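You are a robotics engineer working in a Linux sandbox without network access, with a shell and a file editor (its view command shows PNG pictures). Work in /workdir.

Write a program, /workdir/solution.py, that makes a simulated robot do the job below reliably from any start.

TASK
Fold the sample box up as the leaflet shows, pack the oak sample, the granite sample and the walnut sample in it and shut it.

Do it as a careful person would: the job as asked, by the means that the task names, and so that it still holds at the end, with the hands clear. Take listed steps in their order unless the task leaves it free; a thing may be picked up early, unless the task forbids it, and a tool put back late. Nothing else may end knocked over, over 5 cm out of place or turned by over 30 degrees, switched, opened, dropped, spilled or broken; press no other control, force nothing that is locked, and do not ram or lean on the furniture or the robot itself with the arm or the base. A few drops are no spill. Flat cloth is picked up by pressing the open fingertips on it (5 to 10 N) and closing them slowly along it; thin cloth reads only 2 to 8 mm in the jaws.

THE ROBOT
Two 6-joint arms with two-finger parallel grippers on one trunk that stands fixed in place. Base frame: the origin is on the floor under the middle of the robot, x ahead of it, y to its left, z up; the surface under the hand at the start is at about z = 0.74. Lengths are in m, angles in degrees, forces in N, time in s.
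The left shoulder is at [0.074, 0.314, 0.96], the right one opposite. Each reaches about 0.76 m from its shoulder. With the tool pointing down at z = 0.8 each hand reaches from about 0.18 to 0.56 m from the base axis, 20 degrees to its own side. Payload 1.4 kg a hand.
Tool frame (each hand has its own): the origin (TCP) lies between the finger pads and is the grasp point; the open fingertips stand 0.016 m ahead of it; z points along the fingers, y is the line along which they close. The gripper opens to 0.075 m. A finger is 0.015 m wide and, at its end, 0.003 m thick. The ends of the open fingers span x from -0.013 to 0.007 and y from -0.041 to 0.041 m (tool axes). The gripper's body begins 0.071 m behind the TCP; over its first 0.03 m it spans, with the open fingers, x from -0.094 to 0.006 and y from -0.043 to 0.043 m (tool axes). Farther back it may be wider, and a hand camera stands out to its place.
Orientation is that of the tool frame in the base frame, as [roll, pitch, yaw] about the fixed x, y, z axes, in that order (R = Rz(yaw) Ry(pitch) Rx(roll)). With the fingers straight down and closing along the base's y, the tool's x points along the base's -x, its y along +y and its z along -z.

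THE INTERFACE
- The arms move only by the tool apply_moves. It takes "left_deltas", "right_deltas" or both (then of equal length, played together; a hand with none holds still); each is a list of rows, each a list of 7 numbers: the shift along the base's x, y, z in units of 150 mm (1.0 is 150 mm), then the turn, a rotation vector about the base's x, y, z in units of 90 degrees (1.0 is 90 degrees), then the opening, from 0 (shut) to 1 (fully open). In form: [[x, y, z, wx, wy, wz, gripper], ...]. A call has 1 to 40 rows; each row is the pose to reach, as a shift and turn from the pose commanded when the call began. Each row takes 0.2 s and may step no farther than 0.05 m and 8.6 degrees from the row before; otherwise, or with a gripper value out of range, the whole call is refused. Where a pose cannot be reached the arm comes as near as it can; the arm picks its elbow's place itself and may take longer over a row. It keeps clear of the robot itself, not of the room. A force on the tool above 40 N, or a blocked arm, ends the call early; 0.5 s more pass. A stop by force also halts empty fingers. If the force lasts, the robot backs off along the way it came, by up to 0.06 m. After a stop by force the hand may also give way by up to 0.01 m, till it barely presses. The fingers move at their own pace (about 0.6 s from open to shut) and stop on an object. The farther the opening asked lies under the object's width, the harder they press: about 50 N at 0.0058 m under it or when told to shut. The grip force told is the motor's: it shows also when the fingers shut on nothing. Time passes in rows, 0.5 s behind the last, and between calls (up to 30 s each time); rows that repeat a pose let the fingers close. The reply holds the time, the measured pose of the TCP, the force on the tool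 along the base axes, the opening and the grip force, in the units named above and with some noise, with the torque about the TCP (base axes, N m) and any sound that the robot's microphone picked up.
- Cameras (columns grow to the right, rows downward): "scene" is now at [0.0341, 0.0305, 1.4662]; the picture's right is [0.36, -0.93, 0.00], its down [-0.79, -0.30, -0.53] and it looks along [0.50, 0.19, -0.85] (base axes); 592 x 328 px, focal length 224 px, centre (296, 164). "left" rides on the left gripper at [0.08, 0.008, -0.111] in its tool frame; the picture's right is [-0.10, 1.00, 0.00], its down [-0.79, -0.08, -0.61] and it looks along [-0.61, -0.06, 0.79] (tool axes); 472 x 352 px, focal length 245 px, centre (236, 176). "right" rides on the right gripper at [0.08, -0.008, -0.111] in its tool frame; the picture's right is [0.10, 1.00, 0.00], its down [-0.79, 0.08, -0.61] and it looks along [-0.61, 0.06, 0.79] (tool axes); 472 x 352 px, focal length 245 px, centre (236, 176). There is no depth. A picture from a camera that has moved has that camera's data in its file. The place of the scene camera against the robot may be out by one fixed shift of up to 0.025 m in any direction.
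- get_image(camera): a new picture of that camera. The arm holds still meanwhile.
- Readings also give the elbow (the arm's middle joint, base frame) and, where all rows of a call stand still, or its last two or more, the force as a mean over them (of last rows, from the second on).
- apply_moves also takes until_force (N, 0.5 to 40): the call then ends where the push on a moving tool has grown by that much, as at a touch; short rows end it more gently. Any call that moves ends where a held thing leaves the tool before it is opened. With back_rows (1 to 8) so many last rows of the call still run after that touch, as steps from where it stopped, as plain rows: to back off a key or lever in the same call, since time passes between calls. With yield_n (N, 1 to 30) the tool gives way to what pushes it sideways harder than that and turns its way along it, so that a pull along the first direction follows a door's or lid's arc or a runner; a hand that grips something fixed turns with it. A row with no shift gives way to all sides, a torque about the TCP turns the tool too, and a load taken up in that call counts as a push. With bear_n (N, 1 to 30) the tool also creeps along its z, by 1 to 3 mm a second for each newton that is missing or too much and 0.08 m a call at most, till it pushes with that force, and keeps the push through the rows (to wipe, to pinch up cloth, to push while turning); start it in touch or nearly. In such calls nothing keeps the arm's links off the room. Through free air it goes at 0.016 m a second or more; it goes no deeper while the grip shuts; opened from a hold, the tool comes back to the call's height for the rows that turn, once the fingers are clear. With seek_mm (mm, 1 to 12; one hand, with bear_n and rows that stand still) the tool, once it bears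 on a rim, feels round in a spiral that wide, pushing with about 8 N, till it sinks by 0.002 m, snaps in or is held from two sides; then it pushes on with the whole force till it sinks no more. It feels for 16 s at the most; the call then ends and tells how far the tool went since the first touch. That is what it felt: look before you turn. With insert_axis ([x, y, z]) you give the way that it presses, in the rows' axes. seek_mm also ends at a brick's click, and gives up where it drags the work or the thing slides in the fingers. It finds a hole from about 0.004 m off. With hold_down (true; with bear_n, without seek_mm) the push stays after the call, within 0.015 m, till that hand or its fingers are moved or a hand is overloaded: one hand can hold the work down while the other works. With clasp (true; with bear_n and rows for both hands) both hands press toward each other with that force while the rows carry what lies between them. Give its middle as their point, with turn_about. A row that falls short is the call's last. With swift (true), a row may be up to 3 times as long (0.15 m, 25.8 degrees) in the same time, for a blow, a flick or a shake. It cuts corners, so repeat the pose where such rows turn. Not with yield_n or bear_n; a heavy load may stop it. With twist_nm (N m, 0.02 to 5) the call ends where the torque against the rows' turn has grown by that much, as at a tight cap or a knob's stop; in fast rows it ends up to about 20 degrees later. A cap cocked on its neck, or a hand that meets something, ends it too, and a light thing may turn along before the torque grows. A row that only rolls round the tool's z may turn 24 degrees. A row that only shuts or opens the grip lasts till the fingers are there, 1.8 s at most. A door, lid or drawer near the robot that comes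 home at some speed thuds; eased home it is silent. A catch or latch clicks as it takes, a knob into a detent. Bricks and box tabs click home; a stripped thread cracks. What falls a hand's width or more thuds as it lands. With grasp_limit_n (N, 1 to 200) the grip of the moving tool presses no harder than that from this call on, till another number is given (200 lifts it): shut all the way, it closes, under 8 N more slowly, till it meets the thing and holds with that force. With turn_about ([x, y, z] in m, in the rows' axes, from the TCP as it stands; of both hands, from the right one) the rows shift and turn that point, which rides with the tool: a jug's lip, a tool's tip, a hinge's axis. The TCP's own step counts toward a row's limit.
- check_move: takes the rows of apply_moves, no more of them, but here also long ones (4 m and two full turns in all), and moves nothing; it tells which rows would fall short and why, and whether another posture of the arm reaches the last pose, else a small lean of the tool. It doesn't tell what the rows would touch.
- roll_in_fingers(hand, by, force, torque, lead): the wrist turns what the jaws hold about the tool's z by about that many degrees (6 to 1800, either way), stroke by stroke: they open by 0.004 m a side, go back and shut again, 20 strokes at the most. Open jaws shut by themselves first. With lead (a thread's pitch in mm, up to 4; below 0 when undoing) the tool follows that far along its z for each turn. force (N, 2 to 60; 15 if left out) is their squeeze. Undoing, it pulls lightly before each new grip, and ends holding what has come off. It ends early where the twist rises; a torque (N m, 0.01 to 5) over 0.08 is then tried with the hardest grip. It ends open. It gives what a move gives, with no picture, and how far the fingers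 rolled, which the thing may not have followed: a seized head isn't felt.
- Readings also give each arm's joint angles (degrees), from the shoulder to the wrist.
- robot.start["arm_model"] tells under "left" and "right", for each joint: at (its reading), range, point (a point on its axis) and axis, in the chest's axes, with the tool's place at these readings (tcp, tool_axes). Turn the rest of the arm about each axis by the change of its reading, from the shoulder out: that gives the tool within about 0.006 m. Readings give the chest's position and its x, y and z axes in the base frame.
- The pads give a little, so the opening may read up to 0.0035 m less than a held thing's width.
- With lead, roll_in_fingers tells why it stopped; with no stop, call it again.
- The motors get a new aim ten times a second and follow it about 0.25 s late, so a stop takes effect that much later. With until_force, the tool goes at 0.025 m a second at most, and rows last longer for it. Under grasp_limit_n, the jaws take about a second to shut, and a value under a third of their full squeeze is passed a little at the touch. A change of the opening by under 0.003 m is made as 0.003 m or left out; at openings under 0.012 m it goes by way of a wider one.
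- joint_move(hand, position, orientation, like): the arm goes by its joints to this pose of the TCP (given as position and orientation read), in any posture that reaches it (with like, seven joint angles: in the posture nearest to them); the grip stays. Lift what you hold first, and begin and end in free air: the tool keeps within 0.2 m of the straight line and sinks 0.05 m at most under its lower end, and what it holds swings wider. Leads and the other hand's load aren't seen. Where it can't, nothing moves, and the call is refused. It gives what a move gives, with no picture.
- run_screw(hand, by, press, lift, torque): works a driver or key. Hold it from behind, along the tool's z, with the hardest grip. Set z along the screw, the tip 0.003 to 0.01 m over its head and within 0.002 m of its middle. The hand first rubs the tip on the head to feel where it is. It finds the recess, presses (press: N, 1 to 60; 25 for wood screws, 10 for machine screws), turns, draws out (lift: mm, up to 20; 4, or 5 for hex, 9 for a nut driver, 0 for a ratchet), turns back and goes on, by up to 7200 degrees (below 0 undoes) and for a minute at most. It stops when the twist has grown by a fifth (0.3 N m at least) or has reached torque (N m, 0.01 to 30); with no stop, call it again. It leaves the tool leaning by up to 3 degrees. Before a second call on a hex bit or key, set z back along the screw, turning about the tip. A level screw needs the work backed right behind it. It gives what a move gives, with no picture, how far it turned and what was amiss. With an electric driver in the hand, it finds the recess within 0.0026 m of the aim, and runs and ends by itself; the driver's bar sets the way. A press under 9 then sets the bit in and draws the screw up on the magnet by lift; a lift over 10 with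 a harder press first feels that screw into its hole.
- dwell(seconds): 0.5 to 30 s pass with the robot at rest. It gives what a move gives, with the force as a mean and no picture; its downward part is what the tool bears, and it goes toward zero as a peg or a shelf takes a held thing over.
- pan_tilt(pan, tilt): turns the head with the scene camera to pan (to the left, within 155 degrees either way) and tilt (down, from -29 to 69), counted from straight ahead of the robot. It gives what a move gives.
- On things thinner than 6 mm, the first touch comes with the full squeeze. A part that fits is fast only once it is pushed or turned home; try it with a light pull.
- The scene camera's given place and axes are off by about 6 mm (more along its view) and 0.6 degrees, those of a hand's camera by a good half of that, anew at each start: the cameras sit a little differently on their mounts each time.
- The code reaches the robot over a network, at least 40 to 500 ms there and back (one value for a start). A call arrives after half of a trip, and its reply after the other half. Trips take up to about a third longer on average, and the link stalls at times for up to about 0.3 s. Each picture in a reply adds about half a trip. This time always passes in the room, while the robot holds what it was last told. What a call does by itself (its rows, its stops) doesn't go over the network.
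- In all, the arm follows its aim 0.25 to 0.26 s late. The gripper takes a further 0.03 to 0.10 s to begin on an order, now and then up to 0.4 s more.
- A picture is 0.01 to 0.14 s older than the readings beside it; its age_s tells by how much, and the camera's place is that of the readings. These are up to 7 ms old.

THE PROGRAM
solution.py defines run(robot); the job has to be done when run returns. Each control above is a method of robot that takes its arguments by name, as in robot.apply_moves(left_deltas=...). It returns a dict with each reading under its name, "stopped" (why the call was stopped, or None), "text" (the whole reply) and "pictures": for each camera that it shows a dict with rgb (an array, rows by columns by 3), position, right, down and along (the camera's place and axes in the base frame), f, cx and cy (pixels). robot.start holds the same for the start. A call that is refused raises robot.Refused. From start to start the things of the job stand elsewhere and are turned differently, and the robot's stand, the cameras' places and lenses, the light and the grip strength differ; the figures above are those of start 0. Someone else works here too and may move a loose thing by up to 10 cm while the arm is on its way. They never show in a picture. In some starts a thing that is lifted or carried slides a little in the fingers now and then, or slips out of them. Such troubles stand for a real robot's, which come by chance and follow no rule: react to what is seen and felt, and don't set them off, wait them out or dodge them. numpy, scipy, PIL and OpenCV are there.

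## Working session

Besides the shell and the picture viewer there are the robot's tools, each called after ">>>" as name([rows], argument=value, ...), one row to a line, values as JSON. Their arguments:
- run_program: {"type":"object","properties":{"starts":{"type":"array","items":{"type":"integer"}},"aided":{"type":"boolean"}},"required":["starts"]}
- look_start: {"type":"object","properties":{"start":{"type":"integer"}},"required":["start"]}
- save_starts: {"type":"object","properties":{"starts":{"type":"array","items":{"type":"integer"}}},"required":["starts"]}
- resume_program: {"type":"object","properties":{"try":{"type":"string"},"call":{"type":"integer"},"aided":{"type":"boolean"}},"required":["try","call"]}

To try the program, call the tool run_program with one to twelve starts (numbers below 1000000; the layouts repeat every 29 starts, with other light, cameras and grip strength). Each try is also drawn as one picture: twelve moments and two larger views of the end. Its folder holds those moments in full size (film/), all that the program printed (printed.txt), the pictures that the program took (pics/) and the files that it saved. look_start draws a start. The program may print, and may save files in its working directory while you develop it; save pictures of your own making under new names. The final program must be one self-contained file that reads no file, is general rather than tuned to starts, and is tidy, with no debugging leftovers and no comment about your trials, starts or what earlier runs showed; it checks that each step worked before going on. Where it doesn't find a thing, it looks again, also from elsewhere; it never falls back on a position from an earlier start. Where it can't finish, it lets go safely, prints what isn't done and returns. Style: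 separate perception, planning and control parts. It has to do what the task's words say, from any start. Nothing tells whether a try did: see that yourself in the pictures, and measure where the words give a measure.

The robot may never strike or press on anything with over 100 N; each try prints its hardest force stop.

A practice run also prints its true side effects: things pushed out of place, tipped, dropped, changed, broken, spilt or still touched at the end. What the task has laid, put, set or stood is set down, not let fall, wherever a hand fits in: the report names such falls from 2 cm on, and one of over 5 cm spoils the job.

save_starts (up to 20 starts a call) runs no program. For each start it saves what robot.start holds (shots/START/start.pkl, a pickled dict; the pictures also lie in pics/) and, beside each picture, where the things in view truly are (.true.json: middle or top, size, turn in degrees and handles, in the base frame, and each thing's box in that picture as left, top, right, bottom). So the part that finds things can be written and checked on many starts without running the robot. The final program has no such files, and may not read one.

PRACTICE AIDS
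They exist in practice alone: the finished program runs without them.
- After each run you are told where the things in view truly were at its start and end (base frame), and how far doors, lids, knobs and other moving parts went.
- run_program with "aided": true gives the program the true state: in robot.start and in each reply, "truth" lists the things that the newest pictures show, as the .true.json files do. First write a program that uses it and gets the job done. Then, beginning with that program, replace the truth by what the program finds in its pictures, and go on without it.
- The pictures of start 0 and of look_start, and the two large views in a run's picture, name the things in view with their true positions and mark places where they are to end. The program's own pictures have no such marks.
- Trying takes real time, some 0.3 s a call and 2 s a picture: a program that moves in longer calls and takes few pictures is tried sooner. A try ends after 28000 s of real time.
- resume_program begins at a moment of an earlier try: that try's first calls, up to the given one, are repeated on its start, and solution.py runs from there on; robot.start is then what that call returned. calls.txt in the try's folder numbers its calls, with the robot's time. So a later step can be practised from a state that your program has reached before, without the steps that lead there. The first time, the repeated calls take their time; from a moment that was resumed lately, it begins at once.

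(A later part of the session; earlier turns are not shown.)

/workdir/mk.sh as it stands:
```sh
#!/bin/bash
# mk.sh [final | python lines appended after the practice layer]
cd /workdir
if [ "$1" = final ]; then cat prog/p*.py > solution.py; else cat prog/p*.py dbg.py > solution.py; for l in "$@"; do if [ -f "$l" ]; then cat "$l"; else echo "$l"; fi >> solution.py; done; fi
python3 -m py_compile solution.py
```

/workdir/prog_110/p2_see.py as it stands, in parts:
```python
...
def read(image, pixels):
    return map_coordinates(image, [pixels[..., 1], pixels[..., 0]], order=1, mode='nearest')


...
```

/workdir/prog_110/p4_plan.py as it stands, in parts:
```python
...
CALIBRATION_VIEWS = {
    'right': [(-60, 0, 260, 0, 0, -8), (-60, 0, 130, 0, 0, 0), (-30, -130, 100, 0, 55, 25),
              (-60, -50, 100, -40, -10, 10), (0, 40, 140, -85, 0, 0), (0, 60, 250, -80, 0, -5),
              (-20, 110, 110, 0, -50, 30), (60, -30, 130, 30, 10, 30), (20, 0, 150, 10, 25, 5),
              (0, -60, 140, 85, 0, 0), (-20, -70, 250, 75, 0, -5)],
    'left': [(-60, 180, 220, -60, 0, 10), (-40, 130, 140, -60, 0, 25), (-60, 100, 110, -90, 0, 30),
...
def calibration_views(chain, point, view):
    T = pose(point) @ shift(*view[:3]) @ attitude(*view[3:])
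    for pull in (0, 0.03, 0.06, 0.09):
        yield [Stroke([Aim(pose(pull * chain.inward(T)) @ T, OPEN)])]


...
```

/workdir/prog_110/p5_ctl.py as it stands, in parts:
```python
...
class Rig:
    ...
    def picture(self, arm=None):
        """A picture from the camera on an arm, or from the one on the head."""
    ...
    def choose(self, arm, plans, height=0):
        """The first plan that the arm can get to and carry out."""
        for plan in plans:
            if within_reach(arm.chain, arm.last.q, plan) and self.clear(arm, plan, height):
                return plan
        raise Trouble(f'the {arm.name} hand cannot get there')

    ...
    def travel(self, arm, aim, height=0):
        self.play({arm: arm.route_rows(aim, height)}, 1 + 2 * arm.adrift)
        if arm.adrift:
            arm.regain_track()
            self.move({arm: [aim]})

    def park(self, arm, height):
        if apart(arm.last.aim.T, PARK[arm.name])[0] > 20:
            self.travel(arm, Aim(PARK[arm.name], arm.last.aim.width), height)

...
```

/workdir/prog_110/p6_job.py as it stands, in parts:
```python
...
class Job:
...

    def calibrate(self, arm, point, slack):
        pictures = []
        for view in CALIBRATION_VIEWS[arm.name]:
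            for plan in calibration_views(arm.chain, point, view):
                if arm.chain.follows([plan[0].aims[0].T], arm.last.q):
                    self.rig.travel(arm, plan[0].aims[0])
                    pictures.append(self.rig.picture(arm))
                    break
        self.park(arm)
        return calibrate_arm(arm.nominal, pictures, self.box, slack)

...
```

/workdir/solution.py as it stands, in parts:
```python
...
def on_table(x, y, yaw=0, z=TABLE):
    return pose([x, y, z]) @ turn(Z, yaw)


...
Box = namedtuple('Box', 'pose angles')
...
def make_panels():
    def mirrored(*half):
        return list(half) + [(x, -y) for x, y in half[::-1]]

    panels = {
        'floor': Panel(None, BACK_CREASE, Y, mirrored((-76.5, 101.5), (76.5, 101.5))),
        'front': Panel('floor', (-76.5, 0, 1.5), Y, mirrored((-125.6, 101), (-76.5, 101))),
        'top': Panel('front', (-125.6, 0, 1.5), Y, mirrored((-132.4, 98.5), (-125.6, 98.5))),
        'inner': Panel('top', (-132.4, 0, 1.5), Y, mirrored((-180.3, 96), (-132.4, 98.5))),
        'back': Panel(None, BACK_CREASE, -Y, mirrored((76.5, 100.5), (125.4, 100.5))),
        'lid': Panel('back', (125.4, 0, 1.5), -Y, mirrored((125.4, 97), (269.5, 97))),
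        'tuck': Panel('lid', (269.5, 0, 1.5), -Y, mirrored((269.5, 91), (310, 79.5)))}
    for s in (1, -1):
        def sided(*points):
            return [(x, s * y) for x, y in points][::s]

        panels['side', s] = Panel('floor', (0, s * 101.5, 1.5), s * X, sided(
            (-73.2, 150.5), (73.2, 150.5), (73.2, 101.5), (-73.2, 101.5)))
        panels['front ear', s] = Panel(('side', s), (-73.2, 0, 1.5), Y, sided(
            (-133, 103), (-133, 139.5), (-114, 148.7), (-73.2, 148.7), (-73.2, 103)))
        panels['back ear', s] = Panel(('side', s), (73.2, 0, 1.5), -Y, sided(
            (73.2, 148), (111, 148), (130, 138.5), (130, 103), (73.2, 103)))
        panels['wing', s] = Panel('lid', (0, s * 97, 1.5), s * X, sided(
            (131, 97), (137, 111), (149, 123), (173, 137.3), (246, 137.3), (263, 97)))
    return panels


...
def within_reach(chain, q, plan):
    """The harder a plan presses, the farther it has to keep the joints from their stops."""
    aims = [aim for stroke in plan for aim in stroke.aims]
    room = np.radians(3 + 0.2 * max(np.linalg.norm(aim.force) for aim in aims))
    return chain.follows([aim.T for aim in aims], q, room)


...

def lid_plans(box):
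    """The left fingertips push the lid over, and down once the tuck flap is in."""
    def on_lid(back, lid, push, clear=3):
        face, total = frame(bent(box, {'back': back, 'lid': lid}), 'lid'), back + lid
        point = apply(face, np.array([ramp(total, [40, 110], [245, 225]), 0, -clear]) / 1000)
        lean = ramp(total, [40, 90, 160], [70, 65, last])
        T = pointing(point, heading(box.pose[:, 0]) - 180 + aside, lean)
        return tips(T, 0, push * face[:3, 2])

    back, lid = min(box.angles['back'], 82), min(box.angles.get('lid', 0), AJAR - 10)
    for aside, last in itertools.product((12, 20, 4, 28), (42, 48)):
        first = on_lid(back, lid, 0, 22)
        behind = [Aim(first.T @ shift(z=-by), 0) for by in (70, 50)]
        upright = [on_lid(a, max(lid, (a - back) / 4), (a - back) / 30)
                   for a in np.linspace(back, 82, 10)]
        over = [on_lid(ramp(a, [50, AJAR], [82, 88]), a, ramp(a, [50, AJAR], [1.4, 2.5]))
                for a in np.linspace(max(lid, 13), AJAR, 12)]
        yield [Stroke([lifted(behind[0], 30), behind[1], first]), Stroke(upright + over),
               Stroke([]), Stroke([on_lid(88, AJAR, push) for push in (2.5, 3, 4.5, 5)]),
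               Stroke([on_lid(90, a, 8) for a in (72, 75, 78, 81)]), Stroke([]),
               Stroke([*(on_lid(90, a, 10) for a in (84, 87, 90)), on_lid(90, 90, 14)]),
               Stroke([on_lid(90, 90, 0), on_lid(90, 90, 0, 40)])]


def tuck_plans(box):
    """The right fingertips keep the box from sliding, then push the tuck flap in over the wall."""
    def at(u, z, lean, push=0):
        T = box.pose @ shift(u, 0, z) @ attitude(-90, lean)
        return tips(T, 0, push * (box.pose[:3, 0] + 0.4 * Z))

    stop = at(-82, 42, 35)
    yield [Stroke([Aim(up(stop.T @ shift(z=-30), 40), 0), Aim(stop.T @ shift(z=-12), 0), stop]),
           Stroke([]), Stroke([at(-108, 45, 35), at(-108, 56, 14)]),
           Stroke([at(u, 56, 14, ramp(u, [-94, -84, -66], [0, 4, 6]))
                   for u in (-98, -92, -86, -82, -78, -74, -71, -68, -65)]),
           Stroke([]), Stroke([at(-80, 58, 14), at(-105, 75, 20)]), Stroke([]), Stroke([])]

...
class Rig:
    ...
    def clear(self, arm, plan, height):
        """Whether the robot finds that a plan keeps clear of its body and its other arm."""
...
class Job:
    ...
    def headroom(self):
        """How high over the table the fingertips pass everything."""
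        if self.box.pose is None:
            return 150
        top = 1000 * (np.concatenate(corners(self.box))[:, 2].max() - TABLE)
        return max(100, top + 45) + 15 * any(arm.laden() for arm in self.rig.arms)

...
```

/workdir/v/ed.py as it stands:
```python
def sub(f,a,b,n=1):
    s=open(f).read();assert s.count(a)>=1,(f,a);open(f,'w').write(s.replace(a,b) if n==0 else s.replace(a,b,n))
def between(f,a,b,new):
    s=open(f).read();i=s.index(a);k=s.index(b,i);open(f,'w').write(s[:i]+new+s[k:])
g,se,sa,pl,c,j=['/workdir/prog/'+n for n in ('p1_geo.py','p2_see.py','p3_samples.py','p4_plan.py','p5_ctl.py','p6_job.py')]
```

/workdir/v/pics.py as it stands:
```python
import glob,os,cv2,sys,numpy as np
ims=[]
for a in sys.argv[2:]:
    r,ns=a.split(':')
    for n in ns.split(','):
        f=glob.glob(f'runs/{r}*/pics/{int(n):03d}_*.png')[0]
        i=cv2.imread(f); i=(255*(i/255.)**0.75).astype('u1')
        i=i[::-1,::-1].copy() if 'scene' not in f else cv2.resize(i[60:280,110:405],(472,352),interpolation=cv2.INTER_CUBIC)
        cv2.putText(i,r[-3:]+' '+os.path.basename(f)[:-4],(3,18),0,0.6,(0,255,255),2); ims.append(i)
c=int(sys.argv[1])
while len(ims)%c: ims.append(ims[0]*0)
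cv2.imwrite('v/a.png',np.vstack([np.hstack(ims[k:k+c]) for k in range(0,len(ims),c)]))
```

View /workdir/v/a.png

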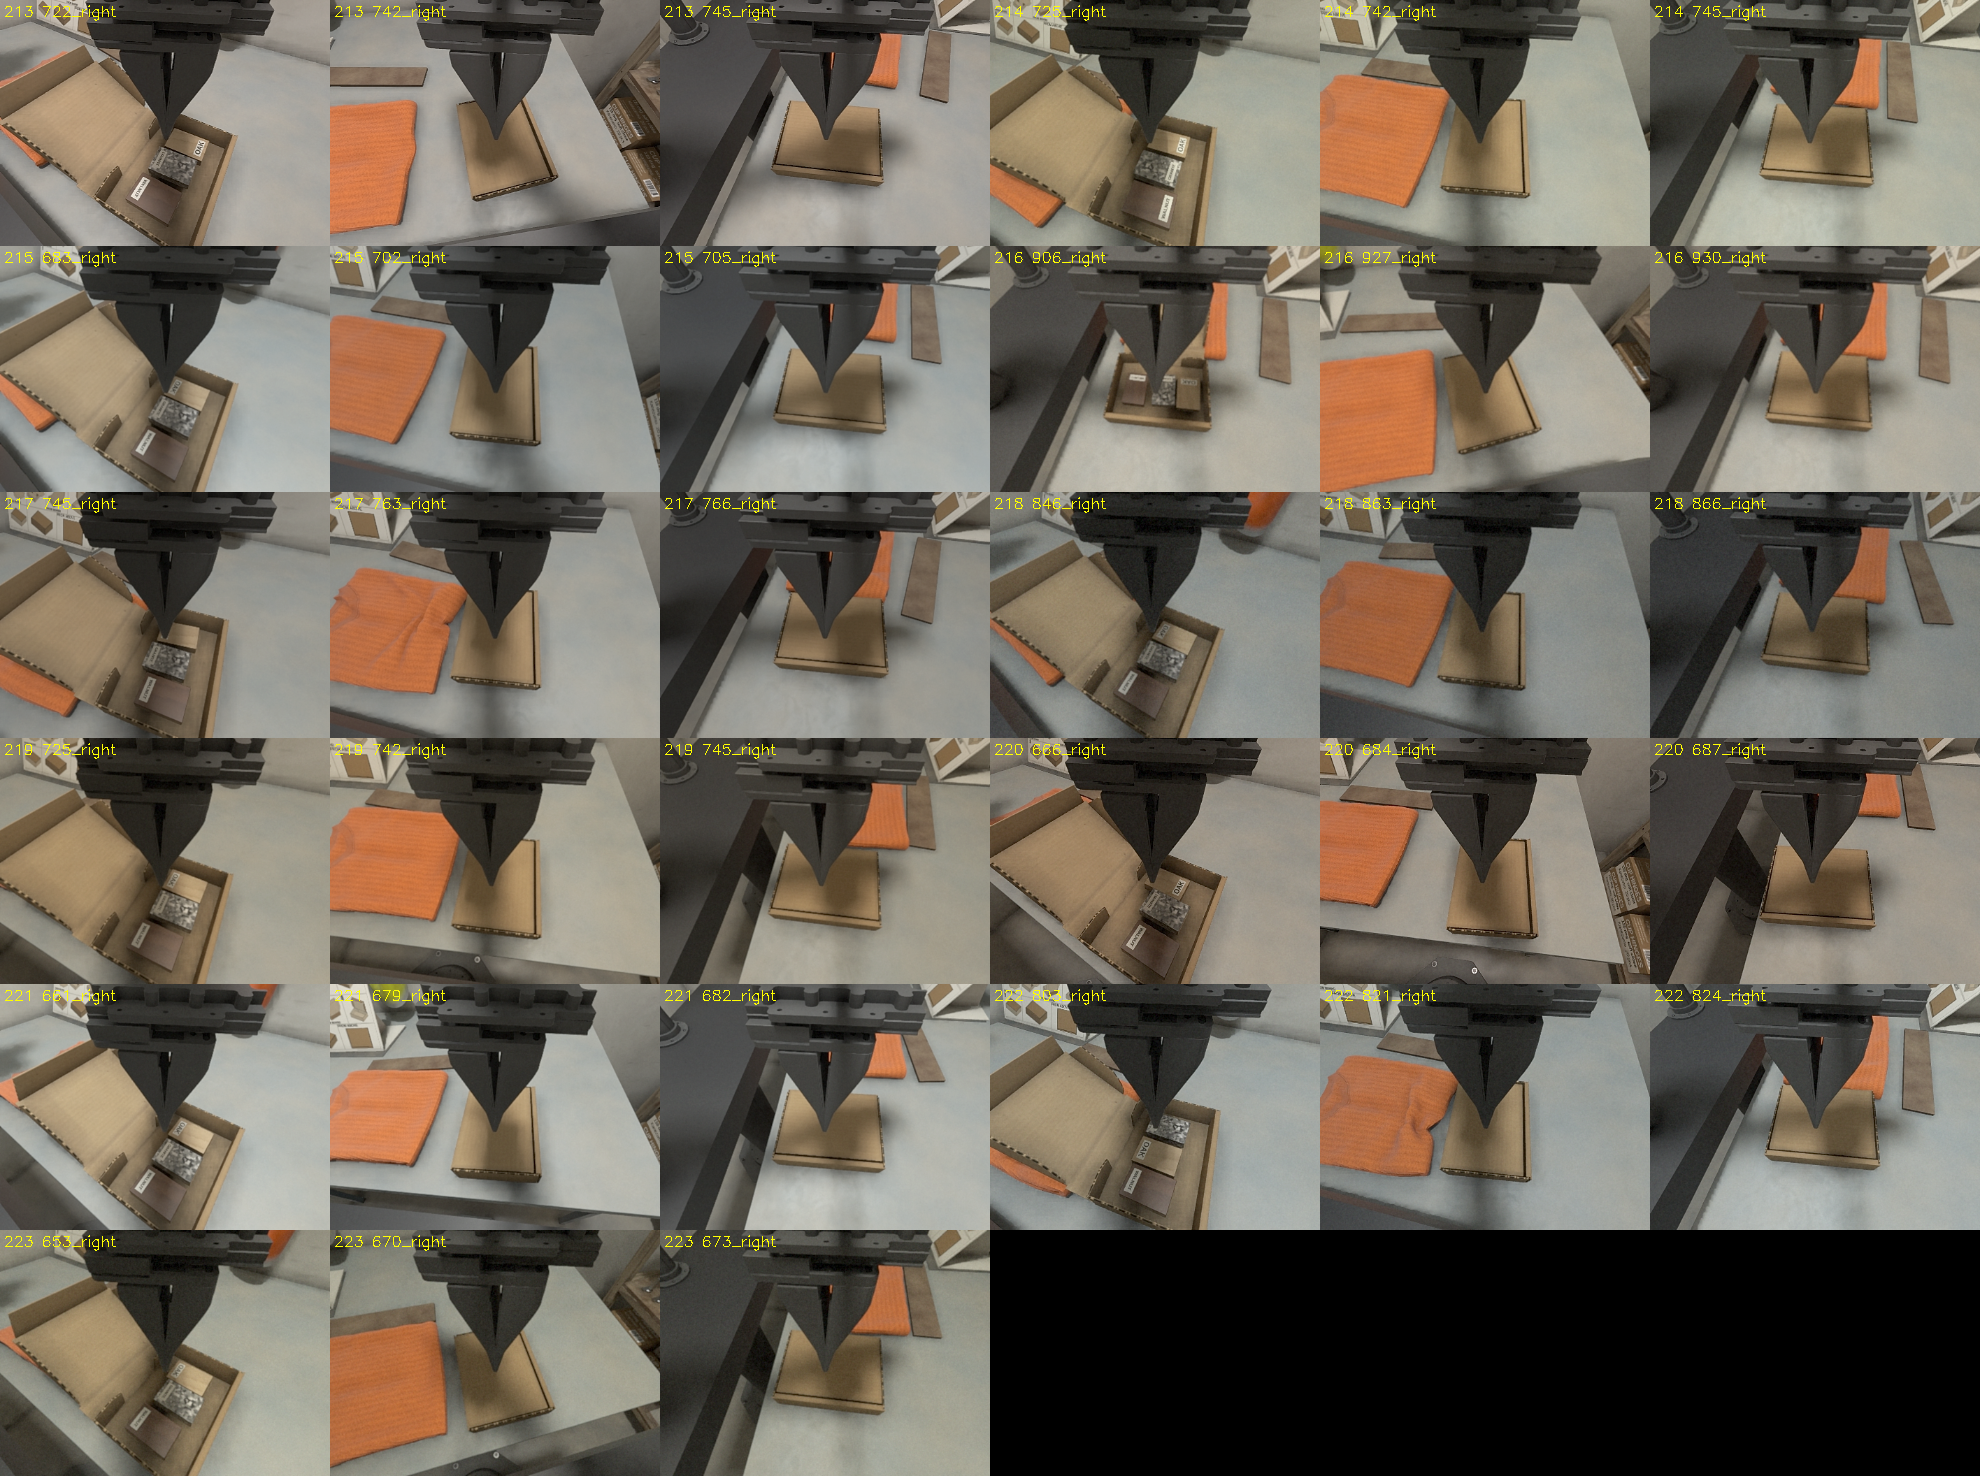

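```bash
cd /workdir; cat > /tmp/e.py <<'EOF'
exec(open('/workdir/v/ed.py').read())
between(j,"        for view in CALIBRATION_VIEWS[arm.name]:","        self.park(arm)\n        return calibrate_arm",'''        for view in CALIBRATION_VIEWS[arm.name]:
            with contextlib.suppress(Trouble):
                plan = self.rig.choose(arm, calibration_views(arm.chain, point, view))
                self.rig.travel(arm, plan[0].aims[0])
                pictures.append(self.rig.picture(arm))
''')
sub(j,'''    def calibrate(self, arm, point, slack):
''','''    def calibrate(self, arm, point, slack):
        """Calibrates an arm from those of its views that it can get to."""
''')
sub(pl,"for pull in (0, 0.03, 0.06, 0.09):","for pull in (0, 0.03, -0.03, 0.06, -0.06, 0.09):")
EOF
python3 /tmp/e.py; ls runs/110_start216/pics | grep png | tr '\n' ' '; echo; ls runs/110_start218/pics | grep png | tr '\n' ' '; grep -v "s apply_moves$\|s get_image$\|s check_move$" runs/110_start216/calls.txt runs/110_start218/calls.txt
```

```text
000_left.png 000_right.png 000_scene.png 005_scene.png 007_right.png 010_right.png 012_right.png 015_right.png 017_right.png 020_right.png 022_right.png 025_right.png 027_right.png 030_right.png 034_scene.png 037_right.png 045_right.png 049_right.png 052_right.png 061_right.png 065_right.png 068_right.png 077_right.png 081_right.png 084_right.png 092_right.png 096_right.png 099_right.png 107_right.png 110_right.png 113_right.png 123_right.png 126_right.png 130_right.png 138_right.png 141_right.png 145_right.png 152_right.png 155_right.png 158_right.png 166_right.png 169_right.png 172_right.png 179_right.png 182_right.png 185_right.png 192_right.png 195_right.png 199_right.png 205_right.png 209_right.png 212_right.png 224_right.png 227_right.png 230_right.png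 237_right.png 240_right.png 243_right.png 250_right.png 253_right.png 256_right.png 263_right.png 266_right.png 269_right.png 276_right.png 279_right.png 282_right.png 289_right.png 292_right.png 295_right.png 302_right.png 305_right.png 309_right.png 312_right.png 316_right.png 324_right.png 327_right.png 330_right.png 337_right.png 340_right.png 343_right.png 351_right.png 354_right.png 358_left.png 360_left.png 362_left.png 364_left.png 366_left.png 368_left.png 370_left.png 372_left.png 374_left.png 378_right.png 382_right.png 385_left.png 389_right.png 395_right.png 398_right.png 402_right.png 408_right.png 411_right.png 414_right.png 423_right.png 426_right.png 429_right.png 437_right.png 441_right.png 444_right.png 457_right.png 460_right.png 463_right.png 480_right.png 483_right.png 486_right.png 496_right.png 499_right.png 504_right.png 512_right.png 515_right.png 518_left.png 523_right.png 529_right.png 532_right.png 535_right.png 541_right.png 545_right.png 550_right.png 559_right.png 562_right.png 565_right.png 574_right.png 577_right.png 580_right.png 586_right.png 589_right.png 592_right.png 599_right.png 602_right.png 605_right.png 611_right.png 614_right.png 617_right.png 625_right.png 628_right.png 631_right.png 637_right.png 640_right.png 643_right.png 649_right.png 652_right.png 656_right.png 662_right.png 665_right.png 668_right.png 674_right.png 677_right.png 680_right.png 687_right.png 690_right.png 693_right.png 700_right.png 703_right.png 706_right.png 713_right.png 716_right.png 719_right.png 725_right.png 728_right.png 731_right.png 737_right.png 740_right.png 743_right.png 750_right.png 753_right.png 756_right.png 765_right.png 768_right.png 772_left.png 775_left.png 778_left.png 785_left.png 794_right.png 798_left.png 801_left.png 804_left.png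 817_right.png 820_right.png 824_left.png 827_left.png 830_left.png 838_left.png 846_right.png 850_left.png 853_left.png 856_left.png 859_left.png 863_right.png 866_right.png 869_right.png 876_right.png 883_right.png 887_right.png 903_right.png 906_right.png 909_right.png 927_right.png 930_right.png 
000_left.png 000_right.png 000_scene.png 005_scene.png 007_right.png 010_right.png 012_right.png 015_right.png 017_right.png 020_right.png 022_right.png 025_right.png 027_right.png 030_right.png 034_scene.png 037_right.png 045_right.png 049_right.png 052_right.png 060_right.png 064_right.png 067_right.png 075_right.png 079_right.png 082_right.png 093_right.png 096_right.png 100_right.png 107_right.png 111_right.png 114_right.png 122_right.png 125_right.png 128_right.png 138_right.png 141_right.png 145_right.png 153_right.png 156_right.png 160_right.png 167_right.png 170_right.png 173_right.png 180_right.png 184_right.png 187_right.png 194_right.png 197_right.png 200_right.png 207_right.png 210_right.png 214_right.png 222_right.png 226_right.png 229_right.png 236_right.png 239_right.png 242_right.png 249_right.png 252_right.png 255_right.png 262_right.png 265_right.png 268_right.png 275_right.png 278_right.png 281_right.png 288_right.png 291_right.png 294_right.png 302_right.png 305_right.png 308_right.png 315_right.png 318_right.png 321_right.png 328_right.png 331_right.png 334_right.png 340_right.png 344_right.png 347_right.png 355_right.png 358_right.png 361_left.png 363_left.png 366_left.png 368_left.png 370_left.png 372_left.png 374_left.png 376_left.png 378_left.png 382_right.png 385_right.png 389_left.png 393_right.png 399_right.png 402_right.png 405_right.png 412_right.png 415_right.png 418_right.png 426_right.png 430_right.png 433_right.png 441_right.png 444_right.png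 448_right.png 461_right.png 464_right.png 467_right.png 481_right.png 484_right.png 487_right.png 496_right.png 499_right.png 505_right.png 513_right.png 516_right.png 519_left.png 523_right.png 530_right.png 533_right.png 536_right.png 542_right.png 545_right.png 551_right.png 560_right.png 563_right.png 566_right.png 574_right.png 577_right.png 581_right.png 587_right.png 590_right.png 593_right.png 599_right.png 602_right.png 605_right.png 612_right.png 615_right.png 618_right.png 625_right.png 628_right.png 631_right.png 638_right.png 641_right.png 644_right.png 650_right.png 653_right.png 656_right.png 663_right.png 666_right.png 669_right.png 675_right.png 678_right.png 681_right.png 688_right.png 691_right.png 694_right.png 701_right.png 704_right.png 707_right.png 713_right.png 717_right.png 720_right.png 726_right.png 729_right.png 732_right.png 738_right.png 741_right.png 744_right.png 751_right.png 754_right.png 757_right.png 766_right.png 769_right.png 773_left.png 776_left.png 779_left.png 786_left.png 795_right.png 799_left.png 802_left.png 805_left.png 812_left.png 820_right.png 824_left.png 828_right.png 831_right.png 839_right.png 846_right.png 849_right.png 863_right.png 866_right.png runs/110_start216/calls.txt:3 5.3 s pan_tilt
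runs/110_start216/calls.txt:26 45.3 s pan_tilt
runs/110_start218/calls.txt:3 6.5 s pan_tilt
runs/110_start218/calls.txt:26 50.8 s pan_tilt
```

View /workdir/runs/110_start216/film.png

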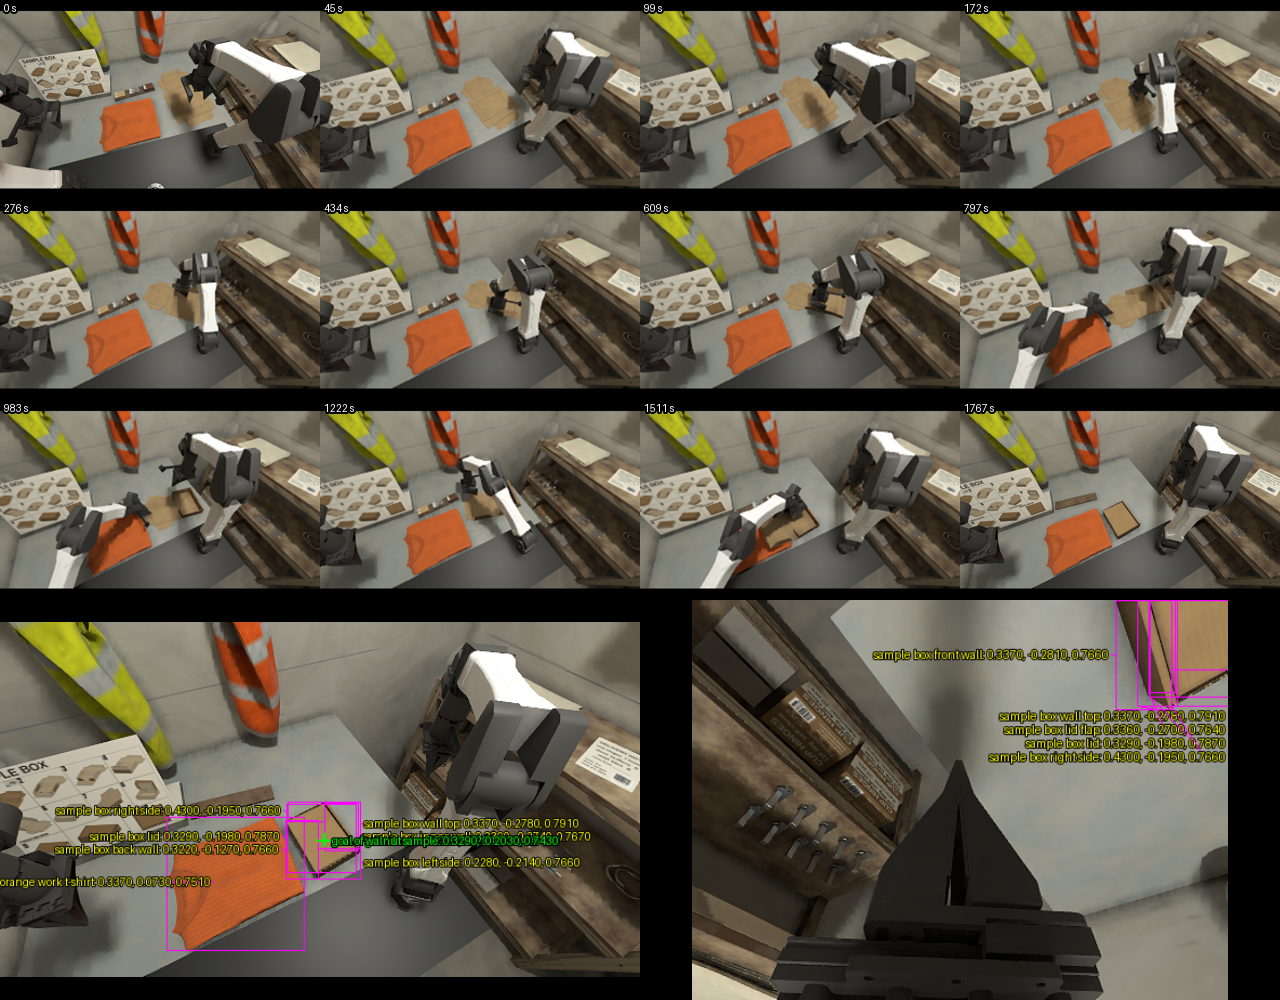

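```bash
cd /workdir; python3 v/pics.py 4 110_start216:785,794,804,817,820,830,838,846,883,887,903,906; sed -n '745,762p;820,850p' runs/110_start216/calls.txt | tr '\n' ';'
```

```text
745 1544.2 s apply_moves;746 1546.8 s apply_moves;747 1549.0 s apply_moves;748 1550.1 s apply_moves;749 1551.5 s apply_moves;750 1551.7 s check_move;751 1553.6 s apply_moves;752 1558.0 s apply_moves;753 1559.1 s apply_moves;754 1559.3 s check_move;755 1562.1 s apply_moves;756 1562.3 s get_image;757 1562.5 s check_move;758 1566.2 s apply_moves;759 1566.3 s get_image;760 1571.8 s apply_moves;761 1571.9 s check_move;762 1574.8 s apply_moves;820 1673.9 s apply_moves;821 1674.0 s get_image;822 1674.3 s check_move;823 1678.0 s apply_moves;824 1678.1 s get_image;825 1678.4 s check_move;826 1682.8 s apply_moves;827 1684.7 s apply_moves;828 1686.4 s apply_moves;829 1686.5 s check_move;830 1688.4 s apply_moves;831 1689.8 s apply_moves;832 1690.0 s check_move;833 1691.8 s apply_moves;834 1696.1 s apply_moves;835 1697.1 s apply_moves;836 1697.5 s check_move;837 1697.9 s check_move;838 1698.3 s check_move;839 1702.7 s apply_moves;840 1703.0 s get_image;841 1703.3 s check_move;842 1707.9 s apply_moves;843 1708.0 s get_image;844 1709.2 s check_move;845 1714.5 s apply_moves;846 1714.6 s get_image;847 1714.9 s check_move;848 1715.1 s check_move;849 1715.4 s check_move;850 1719.7 s apply_moves;
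```

View /workdir/v/a.png

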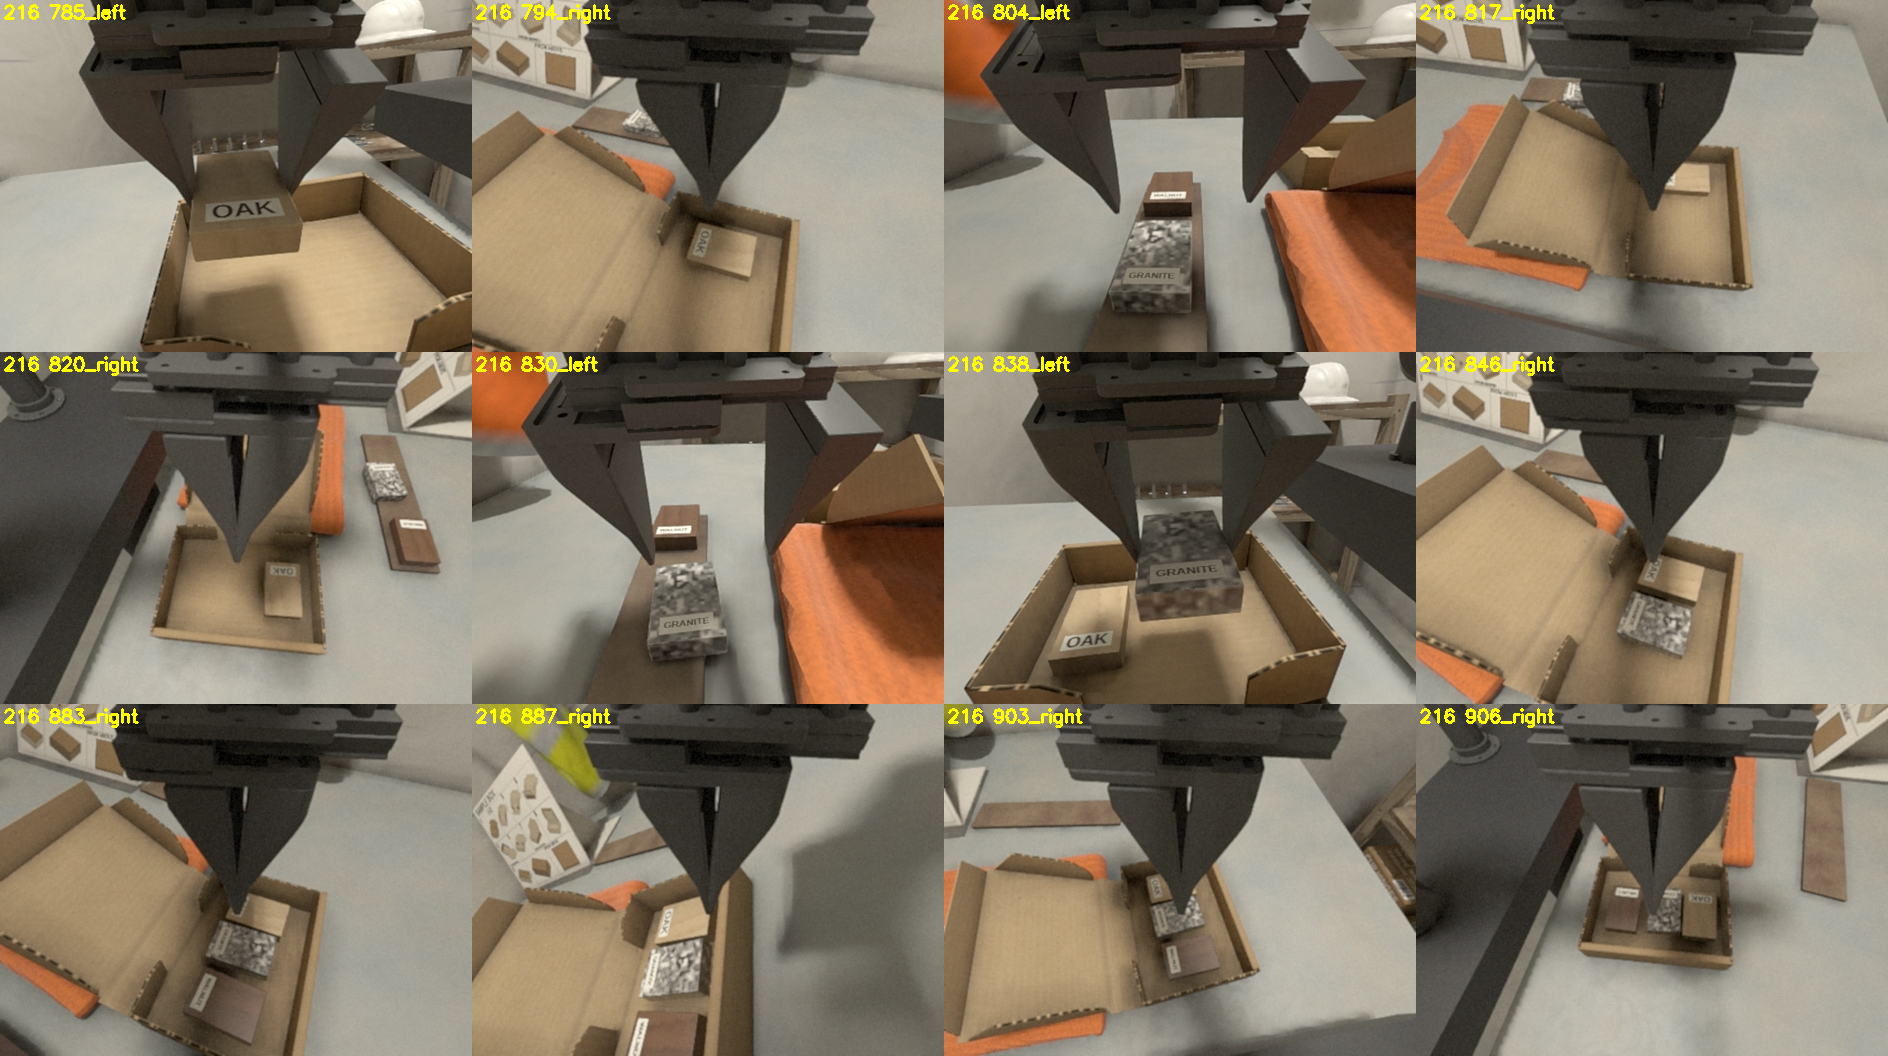

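```bash
cd /workdir; for d in runs/103_start20[0-9] runs/110_start2*; do python3 - $d <<'EOF'
import sys
L=[l.split() for l in open(sys.argv[1]+'/calls.txt')];t=[float(l[1]) for l in L]
print(sys.argv[1][5:],' '.join({'check_move':'c','get_image':'I','pan_tilt':'P'}.get(l[3],f'{b-a:.1f}') for l,a,b in list(zip(L[1:],t,t[1:]))[-26:]))
EOF
done; python3 - <<'EOF'
L=[l.split() for l in open('/workdir/runs/110_start216/calls.txt')];t=[float(l[1]) for l in L]
print(' '.join({'check_move':'c','get_image':'I','pan_tilt':'P'}.get(l[3],f'{b-a:.1f}') for l,a,b in list(zip(L[1:],t,t[1:]))[-56:]))
EOF
```

```text
103_start200 2.5 4.6 c 3.2 I c 3.8 I c 4.2 3.2 8.2 2.4 2.8 2.0 2.1 1.8 2.2 4.1 c 3.9 I c 3.9 I 6.2
103_start201 1.9 2.7 c 4.1 I c 3.9 I c 4.2 3.3 8.3 2.5 2.9 2.0 2.3 1.8 2.3 4.3 c 4.0 I c 4.1 I 6.1
103_start202 2.1 3.0 c 4.2 I c 4.2 I c 4.5 3.6 8.6 2.7 3.1 2.3 2.5 2.1 2.5 4.5 c 3.2 I c 4.0 I 6.9
103_start203 2.9 4.6 c 3.5 I c 3.8 I c 4.4 3.5 8.4 2.6 3.1 2.2 2.4 2.0 2.4 4.4 c 3.0 I c 3.8 I 6.6
103_start204 4.0 I c 4.5 I c 4.6 I c 3.6 3.3 5.6 2.4 2.8 2.0 2.2 1.8 2.2 4.6 c 4.1 I c 4.5 I 6.2
103_start205 2.3 2.9 c 4.5 I c 3.9 I c 4.7 3.5 8.4 2.6 3.0 2.2 2.4 2.0 2.5 4.8 c 4.1 I c 4.2 I 6.5
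103_start206 1.9 2.6 c 4.0 I c 3.9 I c 4.2 3.3 8.3 2.5 2.8 2.0 2.3 1.8 2.2 4.5 c 4.0 I c 3.9 I 6.1
103_start207 2.8 4.7 c 3.4 I c 4.0 I c 4.4 3.5 8.4 2.7 3.0 2.3 2.4 2.0 2.4 4.7 c 3.5 I c 4.2 I 6.6
103_start208 I P I P I P I P I c 2.6 I c 3.8 I 5.4 P I P I P I P I P I
103_start209 2.6 4.4 c 3.2 I c 3.6 I c 4.3 3.2 8.3 2.4 2.9 2.0 2.2 1.8 2.3 4.2 c 2.9 I c 3.7 I 6.4
110_start212 I 3.6 I 2.4 I 3.3 3.7 1.1 P I 3.5 I 2.3 I 3.3 3.7 1.2 P I 3.4 I 2.4 I 3.3 3.6 1.2
110_start213 c 4.3 I c 3.7 I c c c 4.1 3.3 8.3 2.4 2.9 2.1 2.2 1.9 2.5 4.5 c 3.9 I c 4.6 I 6.3
110_start214 3.0 5.0 c 3.3 I c 4.0 I c 4.8 3.5 8.6 2.8 3.1 2.4 2.5 2.2 2.9 4.9 c 3.2 I c 4.0 I 6.6
110_start215 c 4.2 I c 4.1 I c c c 4.2 3.4 8.5 2.6 3.1 2.2 2.4 2.0 2.6 4.7 c 4.1 I c 4.1 I 6.3
110_start216 I c 5.3 I c c c 4.3 3.3 8.3 2.5 2.8 2.1 2.2 1.9 2.4 4.7 c c c 4.3 I c 4.6 I 6.2
110_start217 2.0 2.6 c 4.0 I c 3.4 I c 4.4 3.2 8.2 2.4 2.8 2.0 2.1 1.8 2.6 4.6 c 2.8 I c 3.6 I 6.1
110_start218 2.1 2.8 c 4.2 I c 4.0 I c 4.8 3.4 8.4 2.6 3.0 2.2 2.3 2.0 2.6 4.6 c 4.1 I c 4.0 I 6.3
110_start219 2.0 2.6 c 4.2 I c 3.6 I c 4.4 3.2 8.3 2.4 2.8 2.0 2.1 1.8 2.4 4.6 c 3.8 I c 3.9 I 5.8
110_start220 2.6 4.5 c 3.3 I c 3.8 I c 4.3 3.3 8.2 2.5 2.8 2.1 2.2 1.8 2.5 4.4 c 2.8 I c 3.6 I 5.9
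110_start221 2.7 4.6 c 3.2 I c 3.9 I c 4.3 3.2 8.3 2.5 2.9 2.0 2.3 1.8 2.5 4.5 c 3.1 I c 4.8 I 6.0
110_start222 2.1 2.7 c 4.1 I c 3.8 I c 4.5 3.4 8.3 2.6 2.9 2.2 2.3 1.9 2.7 5.0 c 3.9 I c 4.0 I 6.3
110_start223 2.1 2.8 c 4.1 I c 4.0 I c 4.4 3.3 8.4 2.5 2.9 2.1 2.3 1.9 2.5 4.6 c 4.1 I c 4.9 I 6.0
4.7 I 3.0 2.1 1.9 2.6 c 4.3 I c 3.7 I c 4.4 1.9 1.7 c 1.9 1.4 c 1.8 4.3 1.0 c c c 4.4 I c 4.6 I c 5.3 I c c c 4.3 3.3 8.3 2.5 2.8 2.1 2.2 1.9 2.4 4.7 c c c 4.3 I c 4.6 I 6.2
```

```bash
cd /workdir; cat > exp/x18.py <<'EOF'
STOP=1
def EXTRA(job):
    A={'floor':0,'front':90,'top':90,'inner':90,'back':37,'lid':0,'tuck':61,**{(k,s):90 for k in ('side','front ear','back ear','wing') for s in (1,-1)}}
    src=open('solution.py').read();a=src.index('def lid_plans');src=src[a:src.index('def tuck_plans')]
    old=job.rig.call;texts=[]
    def call(control,**k):
        r=old(control,**k);texts.append(r['text']);return r
    job.rig.call=call
    for x,y,yaw in ((.35,-.16,90),(.335,-.16,96),(.325,-.155,98),(.33,-.2,96),(.335,-.26,96),(.343,-.16,94)):
        job.box=Box(on_table(x,y,yaw),A)
        t=job.rig.choose(job.right,tuck_plans(job.box),job.headroom());job.rig.travel(job.right,t[0].aims[0],job.headroom())
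        for aside in (-12,-4,4,12,20):
            G=dict(globals());exec(src.replace('(12, 20, 4, 28)',f'({aside},)'),G)
            for last,plan in zip((42,48),G['lid_plans'](job.box)):
                ok=within_reach(job.left.chain,job.left.last.q,plan)
                try: c=ok and job.rig.clear(job.left,plan,job.headroom())
                except Trouble as e: c=False;texts.append(str(e))
                if ok or last==48: print(x,y,yaw,aside,last,'reach',ok,'' if not ok else 'clear' if c else texts[-1].replace('\n',' | ')[:170])
                if ok: break
EOF
./mk.sh exp/x18.py
```

```text
(no output)
```

>>> run_program(starts=[212], aided=true)

```text
start 212: the program ran to its end; ended at 95 s after 79 calls; force stops 0; side effects: none; picture: runs/111_start212/film.png
truly, at the start (base frame, m): sample box middle [0.32, -0.207, 0.741], turned -97.0 degrees; oak sample middle [0.612, 0.017, 0.758], turned 18.0 degrees; sample box inside top [0.321, -0.207, 0.743], turned -97.0 degrees; granite sample middle [0.579, 0.117, 0.758], turned 18.0 degrees; walnut sample middle [0.546, 0.218, 0.758], turned 18.0 degrees; sample box left side middle [0.335, -0.082, 0.741], turned to 0.0 degrees (shut 90.0, open 0.0); sample box front wall middle [0.219, -0.195, 0.741], turned to -0.0 degrees (shut 90.0, open 0.0); sample box left front ear middle [0.233, -0.07, 0.741], turned to -0.0 degrees (shut 90.0, open 0.0); sample box wall top middle [0.191, -0.191, 0.741], turned to -0.0 degrees (shut 90.0, open 0.0); sample box back wall middle [0.42, -0.219, 0.741], turned to -0.0 degrees (shut 90.0, open 0.0); sample box inner wall middle [0.164, -0.188, 0.741], turned to -0.0 degrees (shut 90.0, open 0.0); sample box left back ear middle [0.435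, -0.094, 0.741], turned to 0.0 degrees (shut 90.0, open 0.0); sample box right side middle [0.305, -0.332, 0.741], turned to 0.0 degrees (shut 90.0, open 0.0); sample box right front ear middle [0.203, -0.32, 0.741], turned to -0.0 degrees (shut 90.0, open 0.0); sample box right back ear middle [0.405, -0.344, 0.741], turned to 0.0 degrees (shut 90.0, open 0.0); sample box lid middle [0.515, -0.231, 0.741], turned to 0.0 degrees (shut 90.0, open 0.0)
truly, at the end (base frame, m): sample box middle [0.32, -0.207, 0.741], turned -97.0 degrees; oak sample middle [0.612, 0.017, 0.758], turned 18.0 degrees; sample box inside top [0.321, -0.207, 0.743], turned -97.0 degrees; granite sample middle [0.579, 0.117, 0.758], turned 18.0 degrees; walnut sample middle [0.546, 0.218, 0.758], turned 18.0 degrees; sample box right side middle [0.305, -0.332, 0.741], turned to 0.0 degrees (shut 90.0, open 0.0); orange work t-shirt middle [0.337, 0.173, 0.751], its own corners (two of the hem, then the upper outer ends) [[0.292, 0.33, 0.749], [0.384, 0.33, 0.75], [0.437, 0.228, 0.75], [0.236, 0.228, 0.75]], the middle of its top edge [0.337, 0.356, 0.742], 28% lying open; sample box right front ear middle [0.203, -0.32, 0.741], turned to -0.0 degrees (shut 90.0, open 0.0); sample box right back ear middle [0.405, -0.344, 0.741], turned to 0.0 degrees (shut 90.0, open 0.0); sample box right lid wing middle [0.505, -0.346, 0.741], turned to 0.0 degrees (shut 90.0, open 0.0); sample box front wall middle [0.219, -0.195, 0.741], turned to -0.0 degrees (shut 90.0, open 0.0); sample box back wall middle [0.42, -0.219, 0.741], turned to -0.0 degrees (shut 90.0, open 0.0); sample box wall top middle [0.191, -0.191, 0.741], turned to -0.0 degrees (shut 90.0, open 0.0); sample box inner wall middle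 [0.164, -0.188, 0.741], turned to -0.0 degrees (shut 90.0, open 0.0); sample box lid middle [0.515, -0.231, 0.741], turned to 0.0 degrees (shut 90.0, open 0.0); sample board middle [0.579, 0.117, 0.744], turned 18.0 degrees
truly, parts that move: sample box left side turns from 90 (shut) to 0 (open) degrees: 0 at the start, 0 to 0 on the way, 0 at the end; sample box front wall turns from 90 (shut) to 0 (open) degrees: -0 at the start, -0 to -0 on the way, -0 at the end; sample box left front ear turns from 90 (shut) to 0 (open) degrees: -0 at the start, -0 to -0 on the way, -0 at the end; sample box wall top turns from 90 (shut) to 0 (open) degrees: -0 at the start, -0 to -0 on the way, -0 at the end; sample box back wall turns from 90 (shut) to 0 (open) degrees: -0 at the start, -0 to -0 on the way, -0 at the end; sample box inner wall turns from 90 (shut) to 0 (open) degrees: -0 at the start, -0 to -0 on the way, -0 at the end; sample box left back ear turns from 90 (shut) to 0 (open) degrees: 0 at the start, 0 to 0 on the way, 0 at the end; sample box right side turns from 90 (shut) to 0 (open) degrees: 0 at the start, 0 to 0 on the way, 0 at the end
0.35 -0.16 90 -12 42 reach True clear
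0.35 -0.16 90 -4 42 reach True clear
0.35 -0.16 90 4 42 reach True clear
0.35 -0.16 90 12 42 reach True clear
0.35 -0.16 90 20 42 reach True clear
0.335 -0.16 96 -12 42 reach True clear
0.335 -0.16 96 -4 42 reach True clear
0.335 -0.16 96 4 42 reach True clear
0.335 -0.16 96 12 42 reach True clear
0.335 -0.16 96 20 42 reach True left hand would fall short: row 10, 11 (row 10: the arm would meet the robot's body; short by 0.007 m and 0.0 degrees; another posture of the arm reaches the last pose)
0.325 -0.155 98 -12 42 reach True clear
0.325 -0.155 98 -4 42 reach True clear
0.325 -0.155 98 4 42 reach True left hand would fall short: row 11 (row 11: the arm would meet the robot's body; short by 0.029 m and 1.0 degrees; another posture of the arm reaches the last pose)
0.325 -0.155 98 12 42 reach True left hand would fall short: row 10, 11 (row 10: the arm would meet the robot's body; short by 0.011 m and 0.0 degrees; another posture of the arm reaches the last pose)
0.325 -0.155 98 20 48 reach False 
0.33 -0.2 96 -12 42 reach True clear
0.33 -0.2 96 -4 42 reach True clear
0.33 -0.2 96 4 42 reach True clear
0.33 -0.2 96 12 42 reach True clear
0.33 -0.2 96 20 48 reach False 
0.335 -0.26 96 -12 48 reach False 
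0.335 -0.26 96 -4 42 reach True clear
0.335 -0.26 96 4 42 reach True clear
0.335 -0.26 96 12 42 reach True clear
0.335 -0.26 96 20 42 reach True left hand would fall short: row 10, 11 (row 10: the arm would meet the robot's body; short by 0.008 m and 0.0 degrees; another posture of the arm reaches the last pose)
0.343 -0.16 94 -12 42 reach True clear
0.343 -0.16 94 -4 42 reach True clear
0.343 -0.16 94 4 42 reach True clear
0.343 -0.16 94 12 42 reach True clear
0.343 -0.16 94 20 42 reach True clear
[79] DONE
0@0 61s
```

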